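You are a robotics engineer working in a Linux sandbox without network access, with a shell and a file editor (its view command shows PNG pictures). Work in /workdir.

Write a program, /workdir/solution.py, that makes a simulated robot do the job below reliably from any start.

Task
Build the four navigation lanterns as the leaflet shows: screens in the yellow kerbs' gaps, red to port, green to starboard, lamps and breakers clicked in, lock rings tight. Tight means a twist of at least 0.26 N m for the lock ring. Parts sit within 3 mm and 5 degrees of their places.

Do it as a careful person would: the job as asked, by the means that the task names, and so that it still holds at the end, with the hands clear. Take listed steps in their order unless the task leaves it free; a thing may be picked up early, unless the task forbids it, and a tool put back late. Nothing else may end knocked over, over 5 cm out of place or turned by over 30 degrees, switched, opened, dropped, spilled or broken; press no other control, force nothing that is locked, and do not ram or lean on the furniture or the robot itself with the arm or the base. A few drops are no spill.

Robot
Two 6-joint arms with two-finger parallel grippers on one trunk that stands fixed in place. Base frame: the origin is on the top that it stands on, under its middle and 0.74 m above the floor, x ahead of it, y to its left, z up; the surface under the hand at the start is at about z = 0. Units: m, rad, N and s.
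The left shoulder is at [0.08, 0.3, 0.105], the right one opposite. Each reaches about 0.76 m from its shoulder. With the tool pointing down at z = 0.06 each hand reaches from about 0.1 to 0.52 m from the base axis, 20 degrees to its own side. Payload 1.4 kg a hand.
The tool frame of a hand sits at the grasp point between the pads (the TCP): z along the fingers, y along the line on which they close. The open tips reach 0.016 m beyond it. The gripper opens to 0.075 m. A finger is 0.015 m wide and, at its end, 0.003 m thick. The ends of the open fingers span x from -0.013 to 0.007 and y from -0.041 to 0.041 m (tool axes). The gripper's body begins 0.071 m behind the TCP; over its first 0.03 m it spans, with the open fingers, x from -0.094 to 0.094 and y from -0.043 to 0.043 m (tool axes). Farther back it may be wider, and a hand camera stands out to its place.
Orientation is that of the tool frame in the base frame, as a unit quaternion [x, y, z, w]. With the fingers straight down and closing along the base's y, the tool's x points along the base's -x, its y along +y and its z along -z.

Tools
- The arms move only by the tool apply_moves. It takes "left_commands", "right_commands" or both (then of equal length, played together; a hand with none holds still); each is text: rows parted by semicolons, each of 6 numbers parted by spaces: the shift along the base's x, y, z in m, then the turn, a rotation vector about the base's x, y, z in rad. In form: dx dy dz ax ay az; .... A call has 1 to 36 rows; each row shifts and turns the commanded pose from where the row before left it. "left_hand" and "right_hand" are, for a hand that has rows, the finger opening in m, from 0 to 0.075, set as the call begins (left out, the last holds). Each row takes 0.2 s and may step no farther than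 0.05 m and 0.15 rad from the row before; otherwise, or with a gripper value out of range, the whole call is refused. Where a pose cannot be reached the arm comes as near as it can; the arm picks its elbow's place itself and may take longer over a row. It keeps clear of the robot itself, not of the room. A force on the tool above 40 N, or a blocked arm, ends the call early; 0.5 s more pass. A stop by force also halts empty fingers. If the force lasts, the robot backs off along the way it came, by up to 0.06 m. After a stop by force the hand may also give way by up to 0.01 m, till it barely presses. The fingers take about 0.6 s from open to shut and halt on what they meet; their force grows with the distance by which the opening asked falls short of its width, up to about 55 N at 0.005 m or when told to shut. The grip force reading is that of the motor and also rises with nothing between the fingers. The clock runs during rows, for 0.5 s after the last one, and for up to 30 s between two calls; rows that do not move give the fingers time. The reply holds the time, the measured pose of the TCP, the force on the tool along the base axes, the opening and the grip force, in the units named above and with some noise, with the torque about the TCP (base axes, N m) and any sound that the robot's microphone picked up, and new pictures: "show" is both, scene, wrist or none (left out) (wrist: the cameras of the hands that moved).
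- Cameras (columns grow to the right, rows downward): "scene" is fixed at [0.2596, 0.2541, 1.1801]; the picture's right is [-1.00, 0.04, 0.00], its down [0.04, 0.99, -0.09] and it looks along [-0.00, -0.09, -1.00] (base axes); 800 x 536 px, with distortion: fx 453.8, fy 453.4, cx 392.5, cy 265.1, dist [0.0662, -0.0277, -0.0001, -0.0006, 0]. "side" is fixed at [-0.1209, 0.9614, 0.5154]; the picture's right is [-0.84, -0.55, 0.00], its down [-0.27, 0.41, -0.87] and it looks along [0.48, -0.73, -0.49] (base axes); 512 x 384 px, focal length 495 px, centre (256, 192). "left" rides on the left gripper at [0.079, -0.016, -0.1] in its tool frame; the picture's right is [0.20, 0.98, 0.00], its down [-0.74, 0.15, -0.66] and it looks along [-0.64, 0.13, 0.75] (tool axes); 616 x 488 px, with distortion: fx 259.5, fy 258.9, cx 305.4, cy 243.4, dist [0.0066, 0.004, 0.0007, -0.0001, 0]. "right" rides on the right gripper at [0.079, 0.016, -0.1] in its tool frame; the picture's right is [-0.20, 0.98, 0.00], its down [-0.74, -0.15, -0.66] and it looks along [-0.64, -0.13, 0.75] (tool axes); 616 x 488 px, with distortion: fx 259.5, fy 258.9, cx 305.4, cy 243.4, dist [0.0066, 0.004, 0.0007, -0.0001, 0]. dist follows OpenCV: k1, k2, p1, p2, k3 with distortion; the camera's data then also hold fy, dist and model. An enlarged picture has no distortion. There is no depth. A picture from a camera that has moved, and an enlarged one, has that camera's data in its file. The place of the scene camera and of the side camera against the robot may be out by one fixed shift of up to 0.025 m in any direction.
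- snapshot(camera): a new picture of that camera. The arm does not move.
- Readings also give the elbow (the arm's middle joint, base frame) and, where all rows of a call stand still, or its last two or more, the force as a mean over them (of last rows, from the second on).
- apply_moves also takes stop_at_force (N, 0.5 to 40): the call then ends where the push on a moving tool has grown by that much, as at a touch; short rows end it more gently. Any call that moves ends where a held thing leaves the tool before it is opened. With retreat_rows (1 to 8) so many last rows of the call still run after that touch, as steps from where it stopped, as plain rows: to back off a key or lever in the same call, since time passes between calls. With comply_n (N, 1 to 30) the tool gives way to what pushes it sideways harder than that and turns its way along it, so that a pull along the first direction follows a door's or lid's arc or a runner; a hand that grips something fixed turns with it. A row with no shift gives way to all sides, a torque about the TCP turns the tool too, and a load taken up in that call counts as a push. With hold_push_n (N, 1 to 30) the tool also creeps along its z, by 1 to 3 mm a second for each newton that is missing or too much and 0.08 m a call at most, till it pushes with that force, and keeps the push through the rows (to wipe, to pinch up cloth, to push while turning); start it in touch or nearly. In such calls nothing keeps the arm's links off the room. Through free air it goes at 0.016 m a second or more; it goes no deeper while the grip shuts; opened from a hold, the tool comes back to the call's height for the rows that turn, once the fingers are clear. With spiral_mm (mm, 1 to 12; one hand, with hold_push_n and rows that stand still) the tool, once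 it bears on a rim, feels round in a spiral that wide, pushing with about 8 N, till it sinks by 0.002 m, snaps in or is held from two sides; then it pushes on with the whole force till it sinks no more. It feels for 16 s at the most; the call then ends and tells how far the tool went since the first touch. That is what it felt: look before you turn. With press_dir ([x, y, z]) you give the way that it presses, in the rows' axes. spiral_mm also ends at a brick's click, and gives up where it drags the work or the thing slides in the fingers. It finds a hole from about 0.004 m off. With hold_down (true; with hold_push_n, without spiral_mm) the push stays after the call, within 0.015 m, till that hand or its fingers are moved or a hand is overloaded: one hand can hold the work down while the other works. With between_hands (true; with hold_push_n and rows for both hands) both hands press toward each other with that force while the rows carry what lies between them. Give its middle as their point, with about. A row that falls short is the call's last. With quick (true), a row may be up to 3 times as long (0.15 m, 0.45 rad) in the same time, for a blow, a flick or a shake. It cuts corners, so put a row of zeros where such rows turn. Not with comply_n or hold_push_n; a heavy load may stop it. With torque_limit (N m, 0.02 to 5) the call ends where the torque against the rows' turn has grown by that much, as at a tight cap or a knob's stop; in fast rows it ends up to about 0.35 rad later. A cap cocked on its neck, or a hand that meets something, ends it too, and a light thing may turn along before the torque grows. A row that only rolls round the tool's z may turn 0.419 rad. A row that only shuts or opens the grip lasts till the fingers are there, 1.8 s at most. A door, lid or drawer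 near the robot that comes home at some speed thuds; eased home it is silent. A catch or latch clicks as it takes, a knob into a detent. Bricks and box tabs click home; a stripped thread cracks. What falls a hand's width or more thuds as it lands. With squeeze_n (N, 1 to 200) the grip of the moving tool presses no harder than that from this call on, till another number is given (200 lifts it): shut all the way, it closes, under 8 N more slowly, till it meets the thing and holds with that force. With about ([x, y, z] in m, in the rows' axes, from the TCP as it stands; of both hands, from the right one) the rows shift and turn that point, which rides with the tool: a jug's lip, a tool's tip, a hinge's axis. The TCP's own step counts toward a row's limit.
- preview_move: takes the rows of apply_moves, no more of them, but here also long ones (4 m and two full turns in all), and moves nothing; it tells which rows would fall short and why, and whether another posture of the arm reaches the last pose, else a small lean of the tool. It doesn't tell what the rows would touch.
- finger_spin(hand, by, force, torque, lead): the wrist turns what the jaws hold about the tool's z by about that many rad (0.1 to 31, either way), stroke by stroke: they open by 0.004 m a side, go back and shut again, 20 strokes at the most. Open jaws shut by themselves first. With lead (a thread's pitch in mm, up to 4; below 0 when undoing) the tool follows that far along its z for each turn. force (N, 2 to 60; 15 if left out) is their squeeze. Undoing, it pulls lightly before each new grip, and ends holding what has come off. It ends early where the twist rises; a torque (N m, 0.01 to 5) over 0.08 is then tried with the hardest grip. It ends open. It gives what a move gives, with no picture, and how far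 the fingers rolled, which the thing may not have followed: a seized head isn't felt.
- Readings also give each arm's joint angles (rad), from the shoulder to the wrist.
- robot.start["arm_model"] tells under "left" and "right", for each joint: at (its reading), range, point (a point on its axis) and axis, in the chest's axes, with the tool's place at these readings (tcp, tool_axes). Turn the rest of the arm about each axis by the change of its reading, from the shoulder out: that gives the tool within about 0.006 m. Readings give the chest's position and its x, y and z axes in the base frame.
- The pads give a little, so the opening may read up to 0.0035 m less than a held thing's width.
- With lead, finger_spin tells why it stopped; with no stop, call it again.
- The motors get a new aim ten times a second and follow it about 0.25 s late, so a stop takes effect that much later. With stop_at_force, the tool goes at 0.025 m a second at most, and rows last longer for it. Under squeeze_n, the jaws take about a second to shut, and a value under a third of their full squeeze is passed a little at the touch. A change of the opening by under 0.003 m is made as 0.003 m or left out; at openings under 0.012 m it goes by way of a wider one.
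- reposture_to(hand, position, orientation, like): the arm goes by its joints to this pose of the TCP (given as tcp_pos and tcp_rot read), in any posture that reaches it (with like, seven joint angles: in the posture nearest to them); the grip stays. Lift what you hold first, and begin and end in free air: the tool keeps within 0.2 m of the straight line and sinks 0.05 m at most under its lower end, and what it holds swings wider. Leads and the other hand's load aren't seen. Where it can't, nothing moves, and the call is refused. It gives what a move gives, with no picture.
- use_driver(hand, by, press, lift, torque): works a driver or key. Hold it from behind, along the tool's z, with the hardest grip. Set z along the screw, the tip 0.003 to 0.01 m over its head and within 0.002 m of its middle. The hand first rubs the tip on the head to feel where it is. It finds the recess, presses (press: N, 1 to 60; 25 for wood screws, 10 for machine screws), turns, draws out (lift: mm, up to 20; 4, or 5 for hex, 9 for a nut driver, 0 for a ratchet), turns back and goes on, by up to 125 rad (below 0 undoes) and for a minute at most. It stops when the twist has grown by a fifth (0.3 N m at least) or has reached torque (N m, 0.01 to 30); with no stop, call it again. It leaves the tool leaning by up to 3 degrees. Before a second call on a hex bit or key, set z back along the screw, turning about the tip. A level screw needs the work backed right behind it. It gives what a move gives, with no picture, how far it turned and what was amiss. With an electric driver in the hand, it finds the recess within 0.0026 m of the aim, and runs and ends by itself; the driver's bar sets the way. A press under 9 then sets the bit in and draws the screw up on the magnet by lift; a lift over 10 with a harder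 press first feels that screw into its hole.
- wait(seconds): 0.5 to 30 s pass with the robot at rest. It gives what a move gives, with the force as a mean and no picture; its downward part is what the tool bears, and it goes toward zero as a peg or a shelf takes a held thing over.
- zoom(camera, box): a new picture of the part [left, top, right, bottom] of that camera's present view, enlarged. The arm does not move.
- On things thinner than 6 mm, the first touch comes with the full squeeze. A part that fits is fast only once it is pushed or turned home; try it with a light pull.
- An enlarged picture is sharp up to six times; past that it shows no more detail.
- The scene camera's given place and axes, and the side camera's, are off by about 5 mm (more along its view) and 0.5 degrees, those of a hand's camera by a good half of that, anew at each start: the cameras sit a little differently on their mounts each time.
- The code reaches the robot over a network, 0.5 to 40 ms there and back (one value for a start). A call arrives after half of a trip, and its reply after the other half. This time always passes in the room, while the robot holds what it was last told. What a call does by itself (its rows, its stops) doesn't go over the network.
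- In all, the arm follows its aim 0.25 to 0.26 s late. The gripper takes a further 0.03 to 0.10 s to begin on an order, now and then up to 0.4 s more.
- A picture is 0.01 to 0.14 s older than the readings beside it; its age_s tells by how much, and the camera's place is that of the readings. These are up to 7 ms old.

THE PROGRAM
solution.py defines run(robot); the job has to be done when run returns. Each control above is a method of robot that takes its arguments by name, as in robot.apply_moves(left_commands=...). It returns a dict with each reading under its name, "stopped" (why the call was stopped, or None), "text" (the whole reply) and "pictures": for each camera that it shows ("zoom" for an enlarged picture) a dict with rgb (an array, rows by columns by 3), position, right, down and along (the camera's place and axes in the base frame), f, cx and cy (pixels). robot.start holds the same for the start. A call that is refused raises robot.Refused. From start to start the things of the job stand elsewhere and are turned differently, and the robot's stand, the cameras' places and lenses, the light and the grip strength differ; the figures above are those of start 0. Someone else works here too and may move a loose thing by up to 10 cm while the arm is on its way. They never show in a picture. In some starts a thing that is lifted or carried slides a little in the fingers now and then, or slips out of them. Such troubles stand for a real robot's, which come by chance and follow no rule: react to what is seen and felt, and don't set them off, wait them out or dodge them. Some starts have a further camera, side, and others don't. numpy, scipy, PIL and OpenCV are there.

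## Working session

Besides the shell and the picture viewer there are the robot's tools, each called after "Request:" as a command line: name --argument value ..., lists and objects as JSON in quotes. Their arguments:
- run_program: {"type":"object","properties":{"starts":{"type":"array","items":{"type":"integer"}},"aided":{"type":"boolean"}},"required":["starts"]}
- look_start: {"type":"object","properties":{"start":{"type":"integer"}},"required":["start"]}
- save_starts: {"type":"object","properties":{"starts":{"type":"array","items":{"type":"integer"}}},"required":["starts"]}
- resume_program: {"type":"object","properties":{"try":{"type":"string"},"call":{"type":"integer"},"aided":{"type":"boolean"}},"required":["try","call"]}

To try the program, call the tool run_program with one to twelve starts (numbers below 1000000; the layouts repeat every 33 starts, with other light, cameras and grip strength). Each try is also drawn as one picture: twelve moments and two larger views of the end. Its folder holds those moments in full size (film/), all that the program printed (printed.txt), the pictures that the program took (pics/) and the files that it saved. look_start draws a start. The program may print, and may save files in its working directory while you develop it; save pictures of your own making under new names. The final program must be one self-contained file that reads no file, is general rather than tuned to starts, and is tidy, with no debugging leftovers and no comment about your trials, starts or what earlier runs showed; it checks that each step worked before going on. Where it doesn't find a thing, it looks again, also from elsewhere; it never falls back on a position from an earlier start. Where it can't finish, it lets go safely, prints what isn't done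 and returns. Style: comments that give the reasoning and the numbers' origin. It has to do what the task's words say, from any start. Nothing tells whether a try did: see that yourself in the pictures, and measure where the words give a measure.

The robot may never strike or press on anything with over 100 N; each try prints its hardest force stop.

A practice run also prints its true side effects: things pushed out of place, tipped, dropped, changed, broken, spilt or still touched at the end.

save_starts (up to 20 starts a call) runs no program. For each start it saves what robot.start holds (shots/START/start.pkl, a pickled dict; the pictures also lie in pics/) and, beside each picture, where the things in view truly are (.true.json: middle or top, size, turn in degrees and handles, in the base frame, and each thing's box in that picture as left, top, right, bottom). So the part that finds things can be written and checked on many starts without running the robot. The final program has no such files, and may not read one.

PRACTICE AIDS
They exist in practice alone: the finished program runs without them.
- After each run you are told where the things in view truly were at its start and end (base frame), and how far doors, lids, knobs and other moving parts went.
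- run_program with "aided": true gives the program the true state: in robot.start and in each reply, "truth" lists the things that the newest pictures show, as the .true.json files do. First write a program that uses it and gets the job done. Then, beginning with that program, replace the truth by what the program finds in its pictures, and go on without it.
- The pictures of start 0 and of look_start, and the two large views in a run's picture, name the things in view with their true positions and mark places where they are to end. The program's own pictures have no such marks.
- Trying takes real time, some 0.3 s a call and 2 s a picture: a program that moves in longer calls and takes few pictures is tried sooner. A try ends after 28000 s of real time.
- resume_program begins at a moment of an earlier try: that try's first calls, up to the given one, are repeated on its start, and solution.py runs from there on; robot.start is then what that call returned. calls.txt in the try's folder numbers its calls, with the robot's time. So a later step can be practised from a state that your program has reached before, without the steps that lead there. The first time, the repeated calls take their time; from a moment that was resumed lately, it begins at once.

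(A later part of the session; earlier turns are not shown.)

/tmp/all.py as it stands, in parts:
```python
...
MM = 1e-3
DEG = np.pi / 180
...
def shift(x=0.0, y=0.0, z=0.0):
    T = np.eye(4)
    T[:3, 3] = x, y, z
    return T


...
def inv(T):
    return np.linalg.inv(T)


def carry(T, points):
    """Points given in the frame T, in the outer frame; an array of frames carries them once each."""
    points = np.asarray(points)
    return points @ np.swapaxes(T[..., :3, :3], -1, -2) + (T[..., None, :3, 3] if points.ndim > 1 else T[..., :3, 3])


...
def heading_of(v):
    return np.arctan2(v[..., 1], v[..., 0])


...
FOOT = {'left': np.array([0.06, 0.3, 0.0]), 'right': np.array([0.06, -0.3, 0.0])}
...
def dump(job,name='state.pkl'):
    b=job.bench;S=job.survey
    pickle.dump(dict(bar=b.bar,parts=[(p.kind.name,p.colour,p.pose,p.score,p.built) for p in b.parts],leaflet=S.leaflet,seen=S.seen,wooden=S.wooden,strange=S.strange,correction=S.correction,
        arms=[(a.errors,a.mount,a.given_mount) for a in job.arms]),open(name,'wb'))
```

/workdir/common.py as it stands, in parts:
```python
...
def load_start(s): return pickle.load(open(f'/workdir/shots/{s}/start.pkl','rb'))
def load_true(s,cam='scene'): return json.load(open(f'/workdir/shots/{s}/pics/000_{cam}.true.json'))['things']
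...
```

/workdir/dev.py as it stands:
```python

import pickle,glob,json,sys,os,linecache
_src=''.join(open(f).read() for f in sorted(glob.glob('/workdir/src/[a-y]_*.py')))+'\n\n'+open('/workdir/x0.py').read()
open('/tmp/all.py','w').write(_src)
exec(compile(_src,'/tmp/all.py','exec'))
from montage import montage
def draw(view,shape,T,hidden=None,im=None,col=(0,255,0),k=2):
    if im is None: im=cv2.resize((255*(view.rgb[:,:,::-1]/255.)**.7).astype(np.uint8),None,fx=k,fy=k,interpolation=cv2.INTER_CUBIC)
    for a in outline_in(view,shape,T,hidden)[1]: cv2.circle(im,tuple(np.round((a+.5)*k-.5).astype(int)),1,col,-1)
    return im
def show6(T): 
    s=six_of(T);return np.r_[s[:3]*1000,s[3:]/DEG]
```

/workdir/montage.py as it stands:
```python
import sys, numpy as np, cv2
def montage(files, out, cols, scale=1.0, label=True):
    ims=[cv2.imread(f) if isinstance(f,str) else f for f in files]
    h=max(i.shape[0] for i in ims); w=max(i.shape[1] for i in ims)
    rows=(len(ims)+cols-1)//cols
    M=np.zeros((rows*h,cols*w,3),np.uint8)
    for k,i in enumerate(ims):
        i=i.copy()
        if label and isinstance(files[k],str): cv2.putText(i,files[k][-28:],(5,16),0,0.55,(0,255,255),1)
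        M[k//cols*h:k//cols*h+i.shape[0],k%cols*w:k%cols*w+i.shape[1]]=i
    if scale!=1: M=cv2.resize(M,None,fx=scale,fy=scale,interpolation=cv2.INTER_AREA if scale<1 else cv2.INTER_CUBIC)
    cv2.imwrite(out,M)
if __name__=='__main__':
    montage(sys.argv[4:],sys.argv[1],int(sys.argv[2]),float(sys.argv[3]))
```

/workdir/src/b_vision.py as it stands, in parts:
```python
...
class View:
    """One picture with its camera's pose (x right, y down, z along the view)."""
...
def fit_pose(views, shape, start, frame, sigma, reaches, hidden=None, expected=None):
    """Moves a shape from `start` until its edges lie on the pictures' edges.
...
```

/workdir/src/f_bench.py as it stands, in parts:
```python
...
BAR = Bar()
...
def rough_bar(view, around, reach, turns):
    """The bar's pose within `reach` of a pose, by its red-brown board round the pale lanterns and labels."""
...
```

```bash
cd /workdir && cat src/i_job.py
```

```text
# ------------------------------------------------------------------------------------------------------- the job

STATIONS = ('port', 'masthead', 'stern', 'starboard')


class Seat:
    """Where a part belongs. Heights are those of the part's underside over the bench, in mm.

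    It comes down from `clear`, can hang up on a rim at `catch`, comes to rest at `rests`, and is pressed or screwed
    on from there to `home`.
    """

    def __init__(self, station, kind, colour, clear, catch, rests, home, x=0.0, heading=0.0):
        self.station, self.kind, self.colour = station, kind, colour
        self.on_bar = shift(x, STATION_Y[station], rests * MM) @ turn(2, heading)
        self.rise, self.catch, self.sink = (clear - rests) * MM, (catch - rests) * MM, (rests - home) * MM
        self.part, self.done = None, False
        self.turned = 0.0  # how far a lock ring has been screwed on

    def __str__(self):
        return f'{STATIONS[self.station]} {self.kind.name}'


def leaflet_steps():
    """The leaflet's five steps, each with its four seats from port to starboard."""
    screens = zip((SCREENS[k] for k in (0, 1, 2, 0)), ('black', 'blue', 'grey', 'black'))
    return [[Seat(k, LAMPS, 'white', 50, 41.2, 28, 26) for k in range(4)],
            [Seat(k, *screen, 75, 41.2, 35.8, 35.8, heading=KERBS[k, 0] + np.pi) for k, screen in enumerate(screens)],
            [Seat(k, LENSES, colour, 79, 71.8, 35.8, 35.8) for k, colour in enumerate(('red', 'clear', 'clear', 'green'))],
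            [Seat(k, RINGS, 'black', 93, 75, 33, 29) for k in range(4)],
            [Seat(k, BREAKERS, colour, 40, 29.9, 23, 22, x=HOLDER_X)
             for k, colour in enumerate(('purple', 'red', 'orange', 'purple'))]]


class Job:
    # Where a part is aimed at each try, from its seat: along the hand's camera's line of sight, where a picture
    # tells least, and across it (mm); and its turn (degrees).
    AIMS = [(0, 0, 0), (0, 0, 0), (1.1, 0, 0), (-1.1, 0, 0), (0, 0.9, 3), (0, -0.9, -3), (2.2, 0, -3), (-2.2, 0, 3),
            (1.2, 1.2, 0), (-1.2, -1.2, 0), (1.2, -1.2, 0), (-1.2, 1.2, 0)]
    THREAD_PITCH = 2 * MM
    # A free-running ring reads up to 0.15 N m from the joints' friction, so this reading means 0.33 N m or more.
    TIGHT = 0.48

    def __init__(self, robot):
        self.rig, self.bench = Rig(robot), Bench()
        self.arms = left, right = [Arm(self.rig, side) for side in FOOT]
        left.other, right.other = right, left
        self.hands, self.survey = Hands(self.arms, self.bench), Survey(self.rig, self.bench, self.arms)
        self.steps = leaflet_steps()
        self.seats = [seat for step in self.steps for seat in step]

    def prepare(self):
        for arm in self.arms:
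            arm.swing([np.r_[arm.joints()[0], FOLDED], arm.parked], pause=1)  # back and up, over everything
        self.survey.find_bar()
        for arm in self.arms:
            self.bench.try_swing(arm.other, arm.other.parked)
            self.bench.calibrate(arm)
        self.survey.note_fixtures()
        self.survey.search(len(self.seats))

    def build(self):
        for number, step in enumerate(self.steps):
            for _, seat in itertools.product(range(6), step):
                # Nothing goes on a lantern that lacks an earlier part; the breakers stand apart.
                ready = seat.kind is BREAKERS or number == 0 or self.steps[number - 1][seat.station].done
                if ready and not seat.done:
                    self.attempt(seat)

    def attempt(self, seat):
        if DEBUG: print(f'== {seat} t={self.rig.readings["clock"]:.0f}')
        try:
            if seat.part is None:
                self.bring(seat)
            if seat.kind is RINGS:
                self.screw(seat)
            elif seat.sink:
                self.click(seat)
            seat.done = True
        except Trouble as trouble:
            print(f'{seat}: {trouble}')
            self.clear_hands()
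            if self.survey.sure_parts() < len(self.seats):
                self.survey.search(len(self.seats))

    def clear_hands(self):
        """Lifts the hands off the work and sets down what they hold."""
        for arm in self.arms:
            for _ in range(3):
                try:
                    if not arm.still_holds() and arm.opening == 0:
                        arm.follow([arm.tool()])
                        arm.set_fingers(free_opening(arm.read('gripper_width')))
                    if arm.tool()[2, 3] < 0.1:
                        arm.lift(min(0.1 - arm.tool()[2, 3], 0.06))
                    if arm.still_holds():
                        self.hands.put_aside(arm)
                    break
                except Trouble as trouble:
                    print(trouble)

    def bring(self, seat):
        """Fetches the handiest part of the right sort, by way of other grips if need be, and puts it in its seat."""
        goal = Place(self.bench.bar @ seat.on_bar, seat.rise, on_bar=True)
        for _ in range(5):
            self.survey.check()
            routes = {part: self.hands.route(part, goal) for part in self.bench.loose(seat.kind, seat.colour)}
            if not routes:
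                raise Trouble('the part is not to be seen')
            part = min(routes, key=lambda part: cost_of(routes[part]) + 20 * (part.score < Survey.SURE))
            if not np.isfinite(cost_of(routes[part])):
                raise Trouble('no arm can bring the part there')
            transfer = routes[part][0]
            if DEBUG: route_note(part, routes[part])
            arm = self.hands.pick(part, transfer)
            planned = transfer.end.tools[transfer.arm][transfer.grip]
            if transfer.end is goal:
                return self.insert(arm, planned, seat)
            self.hands.set_down(arm, planned, transfer.end.pose)
        raise Trouble('the part does not come within reach')

    def insert(self, arm, planned, seat):
        """Lowers the held part into its seat. Where it hangs up, it is lifted, measured and aimed anew."""
        pose, part = self.bench.bar @ seat.on_bar, arm.held.part
        self.hands.travel(arm, raised(planned, seat.rise))
        seat.snaps = self.rig.snaps
        for along, across, spin in self.AIMS:
            self.hands.measure_hold(arm)
            T = self.hands.tool_for(arm, pose @ turn(2, spin * DEG))
            stands = T @ arm.held.pose
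            T = shift(*turn(2, heading_of(T[:3, 0]))[:3, :2] @ [along * MM, across * MM]) @ T
            arm.settle(raised(T, seat.rise), 1 * MM, tries=1)
            self.bench.sight_bar(arm)
            arm.settle(raised(T, seat.rise), 0.4 * MM)
            if DEBUG: print('   over', s6(step_between(raised(T, seat.rise), arm.tool())))
            if self.goes_in(arm, T, seat):
                self.hands.release(arm, stands, seat.rise + 6 * MM)
                seat.arm, seat.tool = arm, T
                return self.inspect(arm, part, seat)
            arm.lift(seat.rise - arm.height_over(T))
        raise Trouble('the part does not go in')

    @staticmethod
    def goes_in(arm, T, seat):
        """Lowers the tool to T and 3 mm beyond. The arm is so soft that it pushes with 6 N at most on the way."""
        height = seat.rise
        for goal, allowed in ((seat.catch - 8 * MM, seat.catch - 3.5 * MM), (-3 * MM, min(0.6 * seat.catch, 4 * MM))):
            if goal > 0 or goal == -3 * MM:
                arm.follow(line_between(raised(T, height), raised(T, goal), 4 * MM), pause=1)
                if DEBUG: print('   down', round(goal / MM, 1), s6(step_between(T, arm.tool())), arm.read('ft_force'))
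                if arm.height_over(T) > allowed:
                    return False
                height = goal
        return True

    def measure_seated(self, arm, part):
        """Where a part on the bar truly stands, against the bar in the same view."""
        self.bench.sight_bar(arm)
        view = arm.look(padded(part.shape, part.pose, 1.3))
        arm.cover_hand(view)
        hidden = lambda P: self.bench.hides(P, part)
        fits = [fit_pose([view], part.shape, raised(part.pose, height), shift(*part.middle()),
                         [1.5 * MM, 1.5 * MM, 4 * MM, 2 * DEG, 2 * DEG, 6 * DEG], np.array([3, 2, 1, 0.6, 0.5]) * MM,
                         hidden, expected=part.pose) for height in (0, 5 * MM)]
        fit = max(fits, key=lambda fit: fit.support + 0.05 * (fit is fits[0]))
        if DEBUG: note('seated', view, part.shape, fit, part.pose, hidden, more=[round(f.support, 2) for f in fits])
        return fit

    def inspect(self, arm, part, seat):
        part.built = True
        fit = self.measure_seated(arm, part)
        seat.part = part

    def click(self, seat):
        """Presses a lamp or a breaker home with the shut fingers' tips, harder and harder until it snaps."""
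        arm, part, T = seat.arm, seat.part, seat.tool.copy()
        T[:3, 3] = 0
        ends = carry(T, [(FINGER_FRONT, 0, FINGER[0, 0]), (FINGER[0, 1], 0, FINGER[0, 0])])
        touching = ends[ends[:, 2].argmin()] if np.ptp(ends[:, 2]) > MM else ends.mean(axis=0)
        T[:3, 3] = carry(self.bench.bar @ seat.on_bar, [0, 0, part.shape.height]) - touching
        if not 5 * MM < arm.height_over(T) < 0.04 or np.linalg.norm(arm.tool()[:2, 3] - T[:2, 3]) > 0.02:
            self.hands.travel(arm, raised(T, 0.02))
            self.bench.sight_bar(arm)
        arm.set_fingers(4 * MM, 200)
        arm.settle(raised(T, 8 * MM), 0.8 * MM, tries=3)
        arm.follow([raised(T, 5 * MM), raised(T, 2 * MM), T])
        force = 0
        for harder in range(12, 37, 4):  # they snap at 16 to 19 N; the robot stops by itself at 40 N
            if self.rig.snaps == seat.snaps:
                arm.press(T, np.linspace(force, harder, 5)[1:])
                force = harder
                if DEBUG: print('   press', force, s6(step_between(T, arm.tool())), arm.read('ft_force'))
        arm.press(T, np.linspace(force, 0, 5)[1:])
        arm.lift(0.02)
        if self.rig.snaps == seat.snaps:
            raise Trouble('the part does not click in')
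        part.pose = raised(self.bench.bar @ seat.on_bar, -seat.sink)

    def best_stroke(self, seat):
        """The arm, the grip and the first and last heading of the longest clockwise stroke round a ring."""
        grips, obstacles = RINGS.grips[:5], self.bench.obstacles(seat.part)
        tools, options = (self.bench.bar @ seat.on_bar @ SPINS)[None] @ grips[:, None], []
        for arm in self.arms:
            low, high = (grip_costs(arm, tools, 0.07, rise, obstacles, True) for rise in (5 * MM, seat.rise))
            for half in (4, 3, 2, 1):  # in steps of 15 degrees
                costs = np.max([high] + [np.roll(low, k, axis=1) for k in range(-half, half + 1)], axis=0) + 16 / half
                grip, middle = np.unravel_index(costs.argmin(), costs.shape)
                options.append((costs.min() + 2 * (arm is not seat.arm), arm, grips[grip],
                                (middle + half) * 15 * DEG, (middle - half) * 15 * DEG))
        cost, *stroke = min(options, key=lambda option: option[0])
        if DEBUG: print('   stroke', round(cost, 1), stroke[0].side, round(180 - lean_of(stroke[1]) / DEG), np.array(stroke[2:]) / DEG)
        if not np.isfinite(cost):
            raise Trouble('no arm can turn the ring')
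        return stroke

    def screw(self, seat):
        """Screws a lock ring down, stroke by stroke, until the twist shows it tight."""
        arm, grip, first, last = self.best_stroke(seat)

        def tool_at(heading, lower=0.0):
            sunk = min(seat.turned / (2 * np.pi) * self.THREAD_PITCH, seat.sink)
            return raised(self.bench.bar @ seat.on_bar, -sunk - lower) @ turn(2, heading) @ grip

        def turn_to(start, end, lower):
            arm.follow([tool_at(a, lower) for a in np.linspace(start, end, 2 + int(abs(end - start) / 0.125))[1:]])

        heading = (first + last) / 2
        self.hands.travel(arm, raised(tool_at(heading), seat.rise), opening=0.07)
        self.bench.sight_bar(arm)
        arm.follow([raised(tool_at(heading), seat.rise)])
        if arm.descend(tool_at(heading)) > 5 * MM:
            raise Trouble('the fingers came down on something')
        twist, squeeze, limit = 0.0, 24, seat.turned + 7 * np.pi  # it takes two turns
        while twist < self.TIGHT and seat.turned < limit:
            turn_to(heading, first, 0)
            heading, slipped = first, 0.0
            found = arm.set_fingers(0, squeeze)
            if abs(found - RINGS.widths[0]) > 4 * MM:
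                raise Trouble('the fingers missed the ring')
            while twist < self.TIGHT and heading > last + 1e-3 and slipped < 20 * DEG:
                # The twist rises within 10 degrees, and fingers that slip much farther would walk off the ring.
                step = min(20 * DEG if twist < 0.25 else 4 * DEG, heading - last)
                turn_to(heading, heading - step, 2 * MM)
                heading, seat.turned, twist = heading - step, seat.turned + step, arm.read('moment')[2]
                slipped += step * (twist > 0.25)
                if DEBUG: print(f'   turn {seat.turned / DEG:.0f} {twist:.2f}', s6(step_between(tool_at(heading), arm.tool())), arm.read('ft_force'), found)
            squeeze += 8 * (slipped >= 20 * DEG)
            arm.follow([arm.tool()])
            arm.set_fingers(0.07)
            if twist < self.TIGHT:
                twist = 0.0
        turn_to(heading, (first + last) / 2, 0)
        arm.lift(seat.rise)
        if twist < self.TIGHT:
            raise Trouble('the ring does not take the thread')
        seat.part.pose = raised(self.bench.bar @ seat.on_bar, -seat.sink)
        self.measure_seated(arm, seat.part)

    def leave(self):
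        self.clear_hands()
        for arm in self.arms:
            self.bench.try_swing(arm, arm.parked)


def run(robot):
    job = Job(robot)
    if DEBUG: JOB.append(job)
    try:
        job.prepare()
        job.build()
    except (Trouble, robot.Refused) as trouble:
        print(f'Giving up: {trouble}')
    if job.bench.bar is not None:
        job.leave()
    undone = [str(seat) for seat in job.seats if not seat.done]
    print(f'Not done: {", ".join(undone)}.' if undone else 'All four lanterns are built.')
```

```bash
cd /workdir && grep -h "!!" runs/013_start*/printed.txt | sed 's/c[0-9]* //' | cut -c1-200 | sort | uniq -c | sort -rn | head -20; ls runs | tr '\n' ' '; cat t17.py | head -40; ls *.pkl *.json *.npy 2>/dev/null
```

```text
     25    !! left hand out of reach, approached as far as the arm can: row 1 (row 1: the arm would meet the robot's body; short by 0.02 m and 0.0 rad)
      8    !! left hand out of reach, approached as far as the arm can: row 1 (row 1: the arm would meet the robot's body; short by 0.019 m and 0.0 rad)
      4    !! left hand out of reach, approached as far as the arm can: row 1 (row 1: the arm would meet the robot's body; short by 0.021 m and 0.0 rad)
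      2    !! left hand out of reach, approached as far as the arm can: row 4 (row 4: the arm would meet the robot's body; short by 0.017 m and 0.087 rad)
      2    !! left hand out of reach, approached as far as the arm can: row 4 (row 4: the arm would meet the robot's body; short by 0.016 m and 0.087 rad)
      2    !! left hand out of reach, approached as far as the arm can: row 1 (row 1: the arm would meet the robot's body; short by 0.018 m and 0.0 rad)
      1    !! stopped in row 8 (left hand): the arm was blocked (forearm on something outside); the commanded pose is now the measured one
      1    !! stopped in row 3 (left hand): the arm was blocked (forearm on something outside); the commanded pose is now the measured one
      1    !! right hand out of reach, approached as far as the arm can: row 4 (row 4: the arm would meet the other arm; short by 0.016 m and 0.035 rad)
      1    !! right hand out of reach, approached as far as the arm can: row 1 (row 1: the arm would meet the robot's body; short by 0.013 m and 0.07 rad)
      1    !! right hand out of reach, approached as far as the arm can: row 1 (row 1: the arm would meet the robot's body; short by 0.012 m and 0.07 rad)
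      1    !! right hand out of reach, approached as far as the arm can: row 1 (row 1: the arm would meet the robot's body; short by 0.011 m and 0.052 rad)
      1    !! right hand out of reach, approached as far as the arm can: row 1 (row 1: the arm would meet the robot's body; short by 0.01 m and 0.052 rad)
      1    !! right hand out of reach, approached as far as the arm can: row 1 (row 1: the arm would meet the other arm; short by 0.025 m and 0.0 rad)
      1    !! right hand out of reach, approached as far as the arm can: row 1 (row 1: the arm would meet the other arm; short by 0.022 m and 0.087 rad)
      1    !! right hand out of reach, approached as far as the arm can: row 1 (row 1: the arm would meet the other arm; short by 0.022 m and 0.0 rad)
      1    !! right hand out of reach, approached as far as the arm can: row 1 (row 1: the arm would meet the other arm; short by 0.018 m and 0.0 rad)
      1    !! right hand out of reach, approached as far as the arm can: row 1 (row 1: the arm would meet the other arm; short by 0.012 m and 0.122 rad)
      1    !! right hand out of reach, approached as far as the arm can: row 1 (row 1: the arm would meet the other arm; short by 0.012 m and 0.105 rad)
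      1    !! right hand out of reach, approached as far as the arm can: row 1 (row 1: the arm would meet the other arm; short by 0.009 m and 0.122 rad)
003_start0 004_start0 005_start0 006_start0 007_start0 008_start0 009_start0 010_start0 011_start0 012_start0 012_start1 012_start10 012_start11 012_start2 012_start3 012_start4 012_start5 012_start6 012_start7 012_start8 012_start9 013_start12 013_start13 013_start14 013_start15 013_start16 013_start17 013_start18 013_start19 013_start20 013_start21 013_start22 013_start23 from dev import *
import dev
from common import load_pic
import time
def setup(run,s):
    class R: start=pickle.load(open(f'/workdir/shots/{s%33}/start.pkl','rb'))
    st=pickle.load(open(run+'/state.pkl','rb'));job=Job(R);job.bench.bar=st['bar']
    for a,(e,m,g) in zip(job.arms,st['arms']): a.errors,a.mount,a.given_mount=e,m,g
    return job,st
def hand_view(arm,f,opening=.075):
    v=View(load_pic(f),arm.side);v.joints=inverse(shift(*-FOOT[arm.side])@v.pose@inv(arm.given_mount));v.opening=opening;return v
if __name__=='__main__':
  out=[];t0=time.time()
  for s in range(12,24):
    run=f'runs/013_start{s}';job,st=setup(run,s);b=job.bench
    for arm in job.arms:
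        e=arm.errors.copy();row=[]
        for f in sorted(glob.glob(f'{run}/pics/*_{arm.side}.png'))[1:6]:
            v=hand_view(arm,f);arm.errors=e;arm.place_view(v);true=v.pose.copy()
            arm.errors=arm.USUAL.copy();arm.place_view(v);arm.cover_hand(v)
            fit=b.search_bar(v)
            d=step_between(b.bar@inv(fit.pose)@v.pose,true)
            row.append(f'{fit.support:.2f}/{fit.count}:{np.linalg.norm(d[:3])*1000:.0f}');out.append((fit.support,np.linalg.norm(d[:3])))
        print(s,arm.side[0],s6(e[12:18])[:3],*row)
  o=np.array(out);print((o[:,0]>.72).mean(),((o[:,0]>.72)&(o[:,1]>.01)).sum(),time.time()-t0)
```

```bash
cd /workdir && cat common.py fake.py t16.py; ls shots/0 shots/0/pics
```

```text
import numpy as np, cv2, pickle, json, glob
def load_start(s): return pickle.load(open(f'/workdir/shots/{s}/start.pkl','rb'))
def load_true(s,cam='scene'): return json.load(open(f'/workdir/shots/{s}/pics/000_{cam}.true.json'))['things']
def load_pic(path):
    d=json.load(open(path.replace('.png','.json')))
    for k in ('position','right','down','along'): d[k]=np.array(d[k],float)
    d['rgb']=cv2.imread(path)[:,:,::-1].copy()
    return d
def project(p,P):
    P=np.asarray(P,float); sh=P.shape[:-1]
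    d=P.reshape(-1,3)-p['position']
    z=d@p['along']; x=d@p['right']/z; y=d@p['down']/z
    if p.get('dist') is not None:
        k1,k2,p1,p2,k3=p['dist']; r2=x*x+y*y
        g=1+k1*r2+k2*r2*r2+k3*r2**3
        x,y=x*g+2*p1*x*y+p2*(r2+2*x*x), y*g+p1*(r2+2*y*y)+2*p2*x*y
    return np.stack([p['f']*x+p['cx'],p.get('fy',p['f'])*y+p['cy']],-1).reshape(sh+(2,))
def topview(p,x0,x1,y0,y1,res,z=0.0):
    xs=np.arange(x1,x0,-res); ys=np.arange(y1,y0,-res)
    X,Y=np.meshgrid(xs,ys,indexing='ij')
    uv=project(p,np.stack([X,Y,np.full_like(X,z)],-1)).astype(np.float32)
    return cv2.remap(p['rgb'],uv[...,0],uv[...,1],cv2.INTER_CUBIC)
from scipy.spatial.transform import Rotation as Rot
from scipy.optimize import least_squares
def moved(p,x):
    R=Rot.from_rotvec(x[3:6]).as_matrix();q=dict(p)
    q['position']=p['position']+x[:3]
    for k in('right','down','along'):q[k]=R@p[k]
    return q
def hull_pts(t):
    c=np.array(t['centre']);a=np.linspace(0,2*np.pi,48)
    if 'lens' in t['name']: return np.vstack([c+np.c_[r*np.cos(a),r*np.sin(a),0*a+z] for r,z in((.024,-.025),(.021,.025))])
    if 'ring' in t['name']: return np.vstack([c+np.c_[r*np.cos(a),r*np.sin(a),0*a+z] for r,z in((.029,-.007),(.029,.007))])
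def true_scene(s):
    p=load_start(s)['pictures']['scene'];T=[t for t in load_true(s) if 'box' in t]
    def res(x):
        q=moved(p,x);o=[]
        for t in T:
            b=t['box'];u=np.array([(b[0]+b[2])/2,(b[1]+b[3])/2]);h=hull_pts(t)
            if h is None: v=project(q,t['centre'])
            else: w=project(q,h);v=(w.min(0)+w.max(0))/2
            o+=list((u-v)*(1 if h is not None else .5))
        return np.r_[o,x[:3]/.03,x[3:]/.02]
    r=least_squares(res,np.zeros(6),loss='soft_l1',f_scale=.4,x_scale=.01);return r.x,np.median(np.abs(r.fun))
from dev import *
from common import load_pic, load_true
class Fake:
    """offline robot for the survey: scene pictures from a stored 4x mosaic"""
    def __init__(s,run):
        s.dir=run;s.start=dict(pickle.load(open(run+'/readings.pkl','rb'))[0])
        s.start['pictures']={c:load_pic(f'{run}/pics/000_{c}.png') for c in('scene','left','right')}
        sc=sorted(glob.glob(run+'/pics/*_scene.png'));s.whole=load_pic(sc[1]);s.second=load_pic(sc[2])
        s.tiles=[load_pic(f) for f in sorted(glob.glob(run+'/pics/*_zoom.png'))];s.n=0
    def snapshot(s,camera): s.n+=1;return {'pictures':{'scene':s.whole},'stopped':None,'text':''}
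    def zoom(s,camera,box):
        s.n+=1;w=s.whole;v=View(w);K=np.array([[v.focal[0],0,v.centre[0]],[0,v.focal[1],v.centre[1]],[0,0,1]])
        c=cv2.undistortPoints(np.array([[box[0],box[1]],[box[2],box[3]]],float).reshape(-1,1,2)-.5,K,np.array(w['dist'],float)).reshape(2,2) if w.get('dist') is not None else (np.array(box,float).reshape(2,2)-.5-v.centre)/v.focal
        H,W=s.tiles[0]['rgb'].shape[:2];f=W/(c[1,0]-c[0,0]);m=c.mean(0);cx,cy=W/2-f*m[0],H/2-f*m[1]
        out=np.zeros((H,W,3),np.uint8)
        for flags in(0,1):
          for t in s.tiles:
            k=f/t['f'];M=np.array([[k,0,cx-.5-k*(t['cx']-.5)],[0,k,cy-.5-k*(t['cy']-.5)]])
            if M[0,2]>W+20 or M[1,2]>H+20 or M[0,2]+k*W<-20 or M[1,2]+k*H<-20: continue
            src=t['rgb'] if k>.8 else cv2.GaussianBlur(t['rgb'],(0,0),.4/k)
            im=cv2.warpAffine(src,M,(W,H),flags=cv2.INTER_LINEAR,borderMode=cv2.BORDER_REPLICATE)
            pad=0 if flags else 12;M2=M.copy();M2[:,2]-=pad*k
            mk=cv2.warpAffine(np.ones((H+2*pad,W+2*pad),np.uint8),M2,(W,H),flags=cv2.INTER_NEAREST)>0;out[mk]=im[mk]
        p={k:w[k] for k in('position','right','down','along')};p.update(rgb=out,f=f,cx=cx,cy=cy)
        return {'pictures':{'zoom':p},'stopped':None,'text':''}
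from fake import *
os.makedirs('/tmp/o',exist_ok=True)
for s in map(int,sys.argv[1:]):
    F=Fake(f'/workdir/runs/012_start{s}');os.chdir('/tmp/o');t=time.time()
    job=Job(F);S=job.survey;S.find_bar();S.take_in(S.sharp_scene(np.ones_like(S.seen)));print(time.time()-t,F.n);S.check if 0 else 0
    v=S.picture();S.open_bench(v);m=colour_maps(v,v.covered==0);print([str(p) for p in job.bench.loose() if has_gone(v,m,p)],time.time()-t)
    im=np.stack([job.bench.clutter[0].away==0,job.bench.clutter[1].away==0,~S.seen],-1)[::-1,::-1]*np.array([255,255,90]);cv2.imwrite(f'cl{s}.png',im[:,:,::-1].astype(np.uint8))
shots/0:
pics
start.pkl

shots/0/pics:
000_left.json
000_left.png
000_left.true.json
000_right.json
000_right.png
000_right.true.json
000_scene.json
000_scene.png
000_scene.true.json
000_side.json
000_side.png
000_side.true.json
```

```bash
cd /workdir && cat > t18.py <<'E'
from dev import *
from common import *
bars={}
for s in range(33):
    st=load_start(s);v=View(st['pictures']['scene'])
    B=rough_bar(v,shift(0.35),0.5,np.arange(-60,61,3)*DEG)
    f=fit_pose([v],BAR,B,B,[5*MM,5*MM,.1*MM,.05*DEG,.05*DEG,2*DEG],np.array([8,5,3,2])*MM);B=f.pose;bars[s]=B
    T=load_true(s);P=carry(inv(B),np.array([t['centre'] for t in T]))
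    W=np.array([t['centre'] for t in T]);r=np.min([np.linalg.norm((W-f_)[:,:2],axis=1) for f_ in FOOT.values()],axis=0)
    print(s,'bar',(B[:2,3]*1000).round(),round(heading_of(B[:3,0])/DEG),'feet',*[(carry(inv(B),f_)[:2]*1000).round() for f_ in FOOT.values()],'x',(P[:,0].min()*1000).round(),(P[:,0].max()*1000).round(),'y',(P[:,1].min()*1000).round(),(P[:,1].max()*1000).round(),'r',(r.min()*1000).round(),(r.max()*1000).round(),'minx',(W[:,0].min()*1000).round(), 'side' in st['pictures'])
pickle.dump(bars,open('bars.pkl','wb'))
E
python t18.py
```

```text
0 bar [334.0  53.0] 0 feet [-273.0  248.0] [-275.0 -352.0] x -256.0 204.0 y -407.0 511.0 r 111.0 541.0 minx 78.0 True
1 bar [ 339.0 -237.0] 0 feet [-276.0  539.0] [-280.0  -61.0] x -222.0 221.0 y -342.0 528.0 r 114.0 524.0 minx 119.0 True
2 bar [334.0 248.0] 1 feet [-274.0   55.0] [-280.0 -545.0] x -210.0 201.0 y -520.0 519.0 r 110.0 630.0 minx 121.0 True
3 bar [ 341.0 -135.0] 0 feet [-281.0  435.0] [-281.0 -165.0] x -264.0 218.0 y -510.0 511.0 r 130.0 499.0 minx 77.0 True
4 bar [ 331.0 -145.0] 0 feet [-269.0  447.0] [-272.0 -153.0] x -248.0 179.0 y -375.0 529.0 r 146.0 496.0 minx 83.0 True
5 bar [ 347.0 -254.0] 0 feet [-284.0  555.0] [-287.0  -45.0] x -256.0 155.0 y -418.0 541.0 r 129.0 497.0 minx 90.0 True
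6 bar [ 335.0 -127.0] 0 feet [-275.0  427.0] [-275.0 -173.0] x -256.0 222.0 y -482.0 539.0 r 152.0 509.0 minx 80.0 True
7 bar [ 342.0 -253.0] 0 feet [-282.0  553.0] [-281.0  -47.0] x -253.0 120.0 y -521.0 506.0 r 178.0 560.0 minx 88.0 True
8 bar [326.0  54.0] -1 feet [-268.0  244.0] [-262.0 -356.0] x -196.0 275.0 y -359.0 536.0 r 106.0 543.0 minx 129.0 True
9 bar [337.0 147.0] 0 feet [-276.0  154.0] [-278.0 -446.0] x -297.0 128.0 y -520.0 542.0 r 138.0 547.0 minx 41.0 True
10 bar [ 343.0 -246.0] 0 feet [-281.0  547.0] [-284.0  -53.0] x -235.0 231.0 y -382.0 541.0 r 135.0 536.0 minx 107.0 True
11 bar [335.0 247.0] 1 feet [-274.0   56.0] [-281.0 -544.0] x -324.0 117.0 y -357.0 521.0 r 159.0 541.0 minx 7.0 True
12 bar [345.0 137.0] 0 feet [-284.0  164.0] [-287.0 -436.0] x -252.0 268.0 y -339.0 564.0 r 140.0 569.0 minx 92.0 True
13 bar [321.0 140.0] -1 feet [-262.0  158.0] [-256.0 -442.0] x -251.0 230.0 y -307.0 540.0 r 162.0 516.0 minx 74.0 True
14 bar [422.0 157.0] -45 feet [-356.0 -156.0] [  70.0 -579.0] x -278.0 192.0 y -440.0 396.0 r 140.0 709.0 minx 48.0 True
15 bar [ 415.0 -155.0] 45 feet [ 67.0 573.0] [-355.0  146.0] x -250.0 223.0 y -305.0 527.0 r 139.0 723.0 minx -66.0 True
16 bar [ 333.0 -242.0] 0 feet [-273.0  542.0] [-273.0  -58.0] x -180.0 267.0 y -491.0 573.0 r 123.0 620.0 minx 153.0 True
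17 bar [ 347.0 -245.0] 0 feet [-292.0  543.0] [-287.0  -57.0] x -297.0 221.0 y -516.0 474.0 r 188.0 576.0 minx 51.0 True
18 bar [324.0  32.0] 0 feet [-264.0  269.0] [-265.0 -331.0] x -254.0 236.0 y -532.0 569.0 r 157.0 504.0 minx 71.0 True
19 bar [ 350.0 -143.0] 0 feet [-292.0  442.0] [-289.0 -158.0] x -266.0 143.0 y -418.0 538.0 r 93.0 476.0 minx 84.0 True
20 bar [ 347.0 -236.0] 0 feet [-286.0  536.0] [-287.0  -64.0] x -272.0 168.0 y -378.0 555.0 r 100.0 524.0 minx 75.0 True
21 bar [348.0 247.0] 0 feet [-288.0   53.0] [-289.0 -547.0] x -283.0 254.0 y -535.0 543.0 r 152.0 651.0 minx 65.0 True
22 bar [ 348.0 -244.0] 0 feet [-289.0  544.0] [-288.0  -56.0] x -255.0 114.0 y -311.0 485.0 r 100.0 475.0 minx 92.0 True
23 bar [348.0 241.0] 0 feet [-288.0   58.0] [-286.0 -542.0] x -306.0 140.0 y -453.0 526.0 r 104.0 596.0 minx 43.0 True
24 bar [ 328.0 -153.0] 0 feet [-268.0  453.0] [-268.0 -147.0] x -230.0 223.0 y -476.0 576.0 r 159.0 552.0 minx 98.0 True
25 bar [ 334.0 -138.0] 0 feet [-277.0  437.0] [-273.0 -163.0] x -281.0 205.0 y -383.0 477.0 r 125.0 488.0 minx 51.0 True
26 bar [ 334.0 -250.0] 0 feet [-275.0  549.0] [-274.0  -51.0] x -232.0 185.0 y -473.0 429.0 r 148.0 585.0 minx 102.0 True
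27 bar [ 172.0 -503.0] -53 feet [-706.0  399.0] [-229.0   35.0] x -634.0 162.0 y -6.0 761.0 r 130.0 518.0 minx 81.0 True
28 bar [ 352.0 -259.0] -1 feet [-297.0  556.0] [-292.0  -44.0] x -295.0 114.0 y -452.0 481.0 r 144.0 479.0 minx 58.0 True
29 bar [336.0  42.0] 0 feet [-274.0  260.0] [-278.0 -340.0] x -230.0 150.0 y -357.0 518.0 r 120.0 489.0 minx 106.0 True
30 bar [ 341.0 -257.0] 0 feet [-280.0  557.0] [-281.0  -43.0] x -267.0 224.0 y -353.0 499.0 r 131.0 572.0 minx 74.0 True
31 bar [ 341.0 -137.0] -1 feet [-286.0  434.0] [-279.0 -166.0] x -302.0 145.0 y -345.0 539.0 r 137.0 465.0 minx 42.0 True
32 bar [340.0 239.0] 0 feet [-280.0   60.0] [-278.0 -540.0] x -275.0 221.0 y -382.0 555.0 r 122.0 570.0 minx 66.0 True
```

```bash
cd /workdir && python montage.py /tmp/m.png 2 1 shots/27/pics/000_scene.png shots/15/pics/000_scene.png shots/15/pics/000_side.png shots/14/pics/000_side.png
```

```text
(no output)
```

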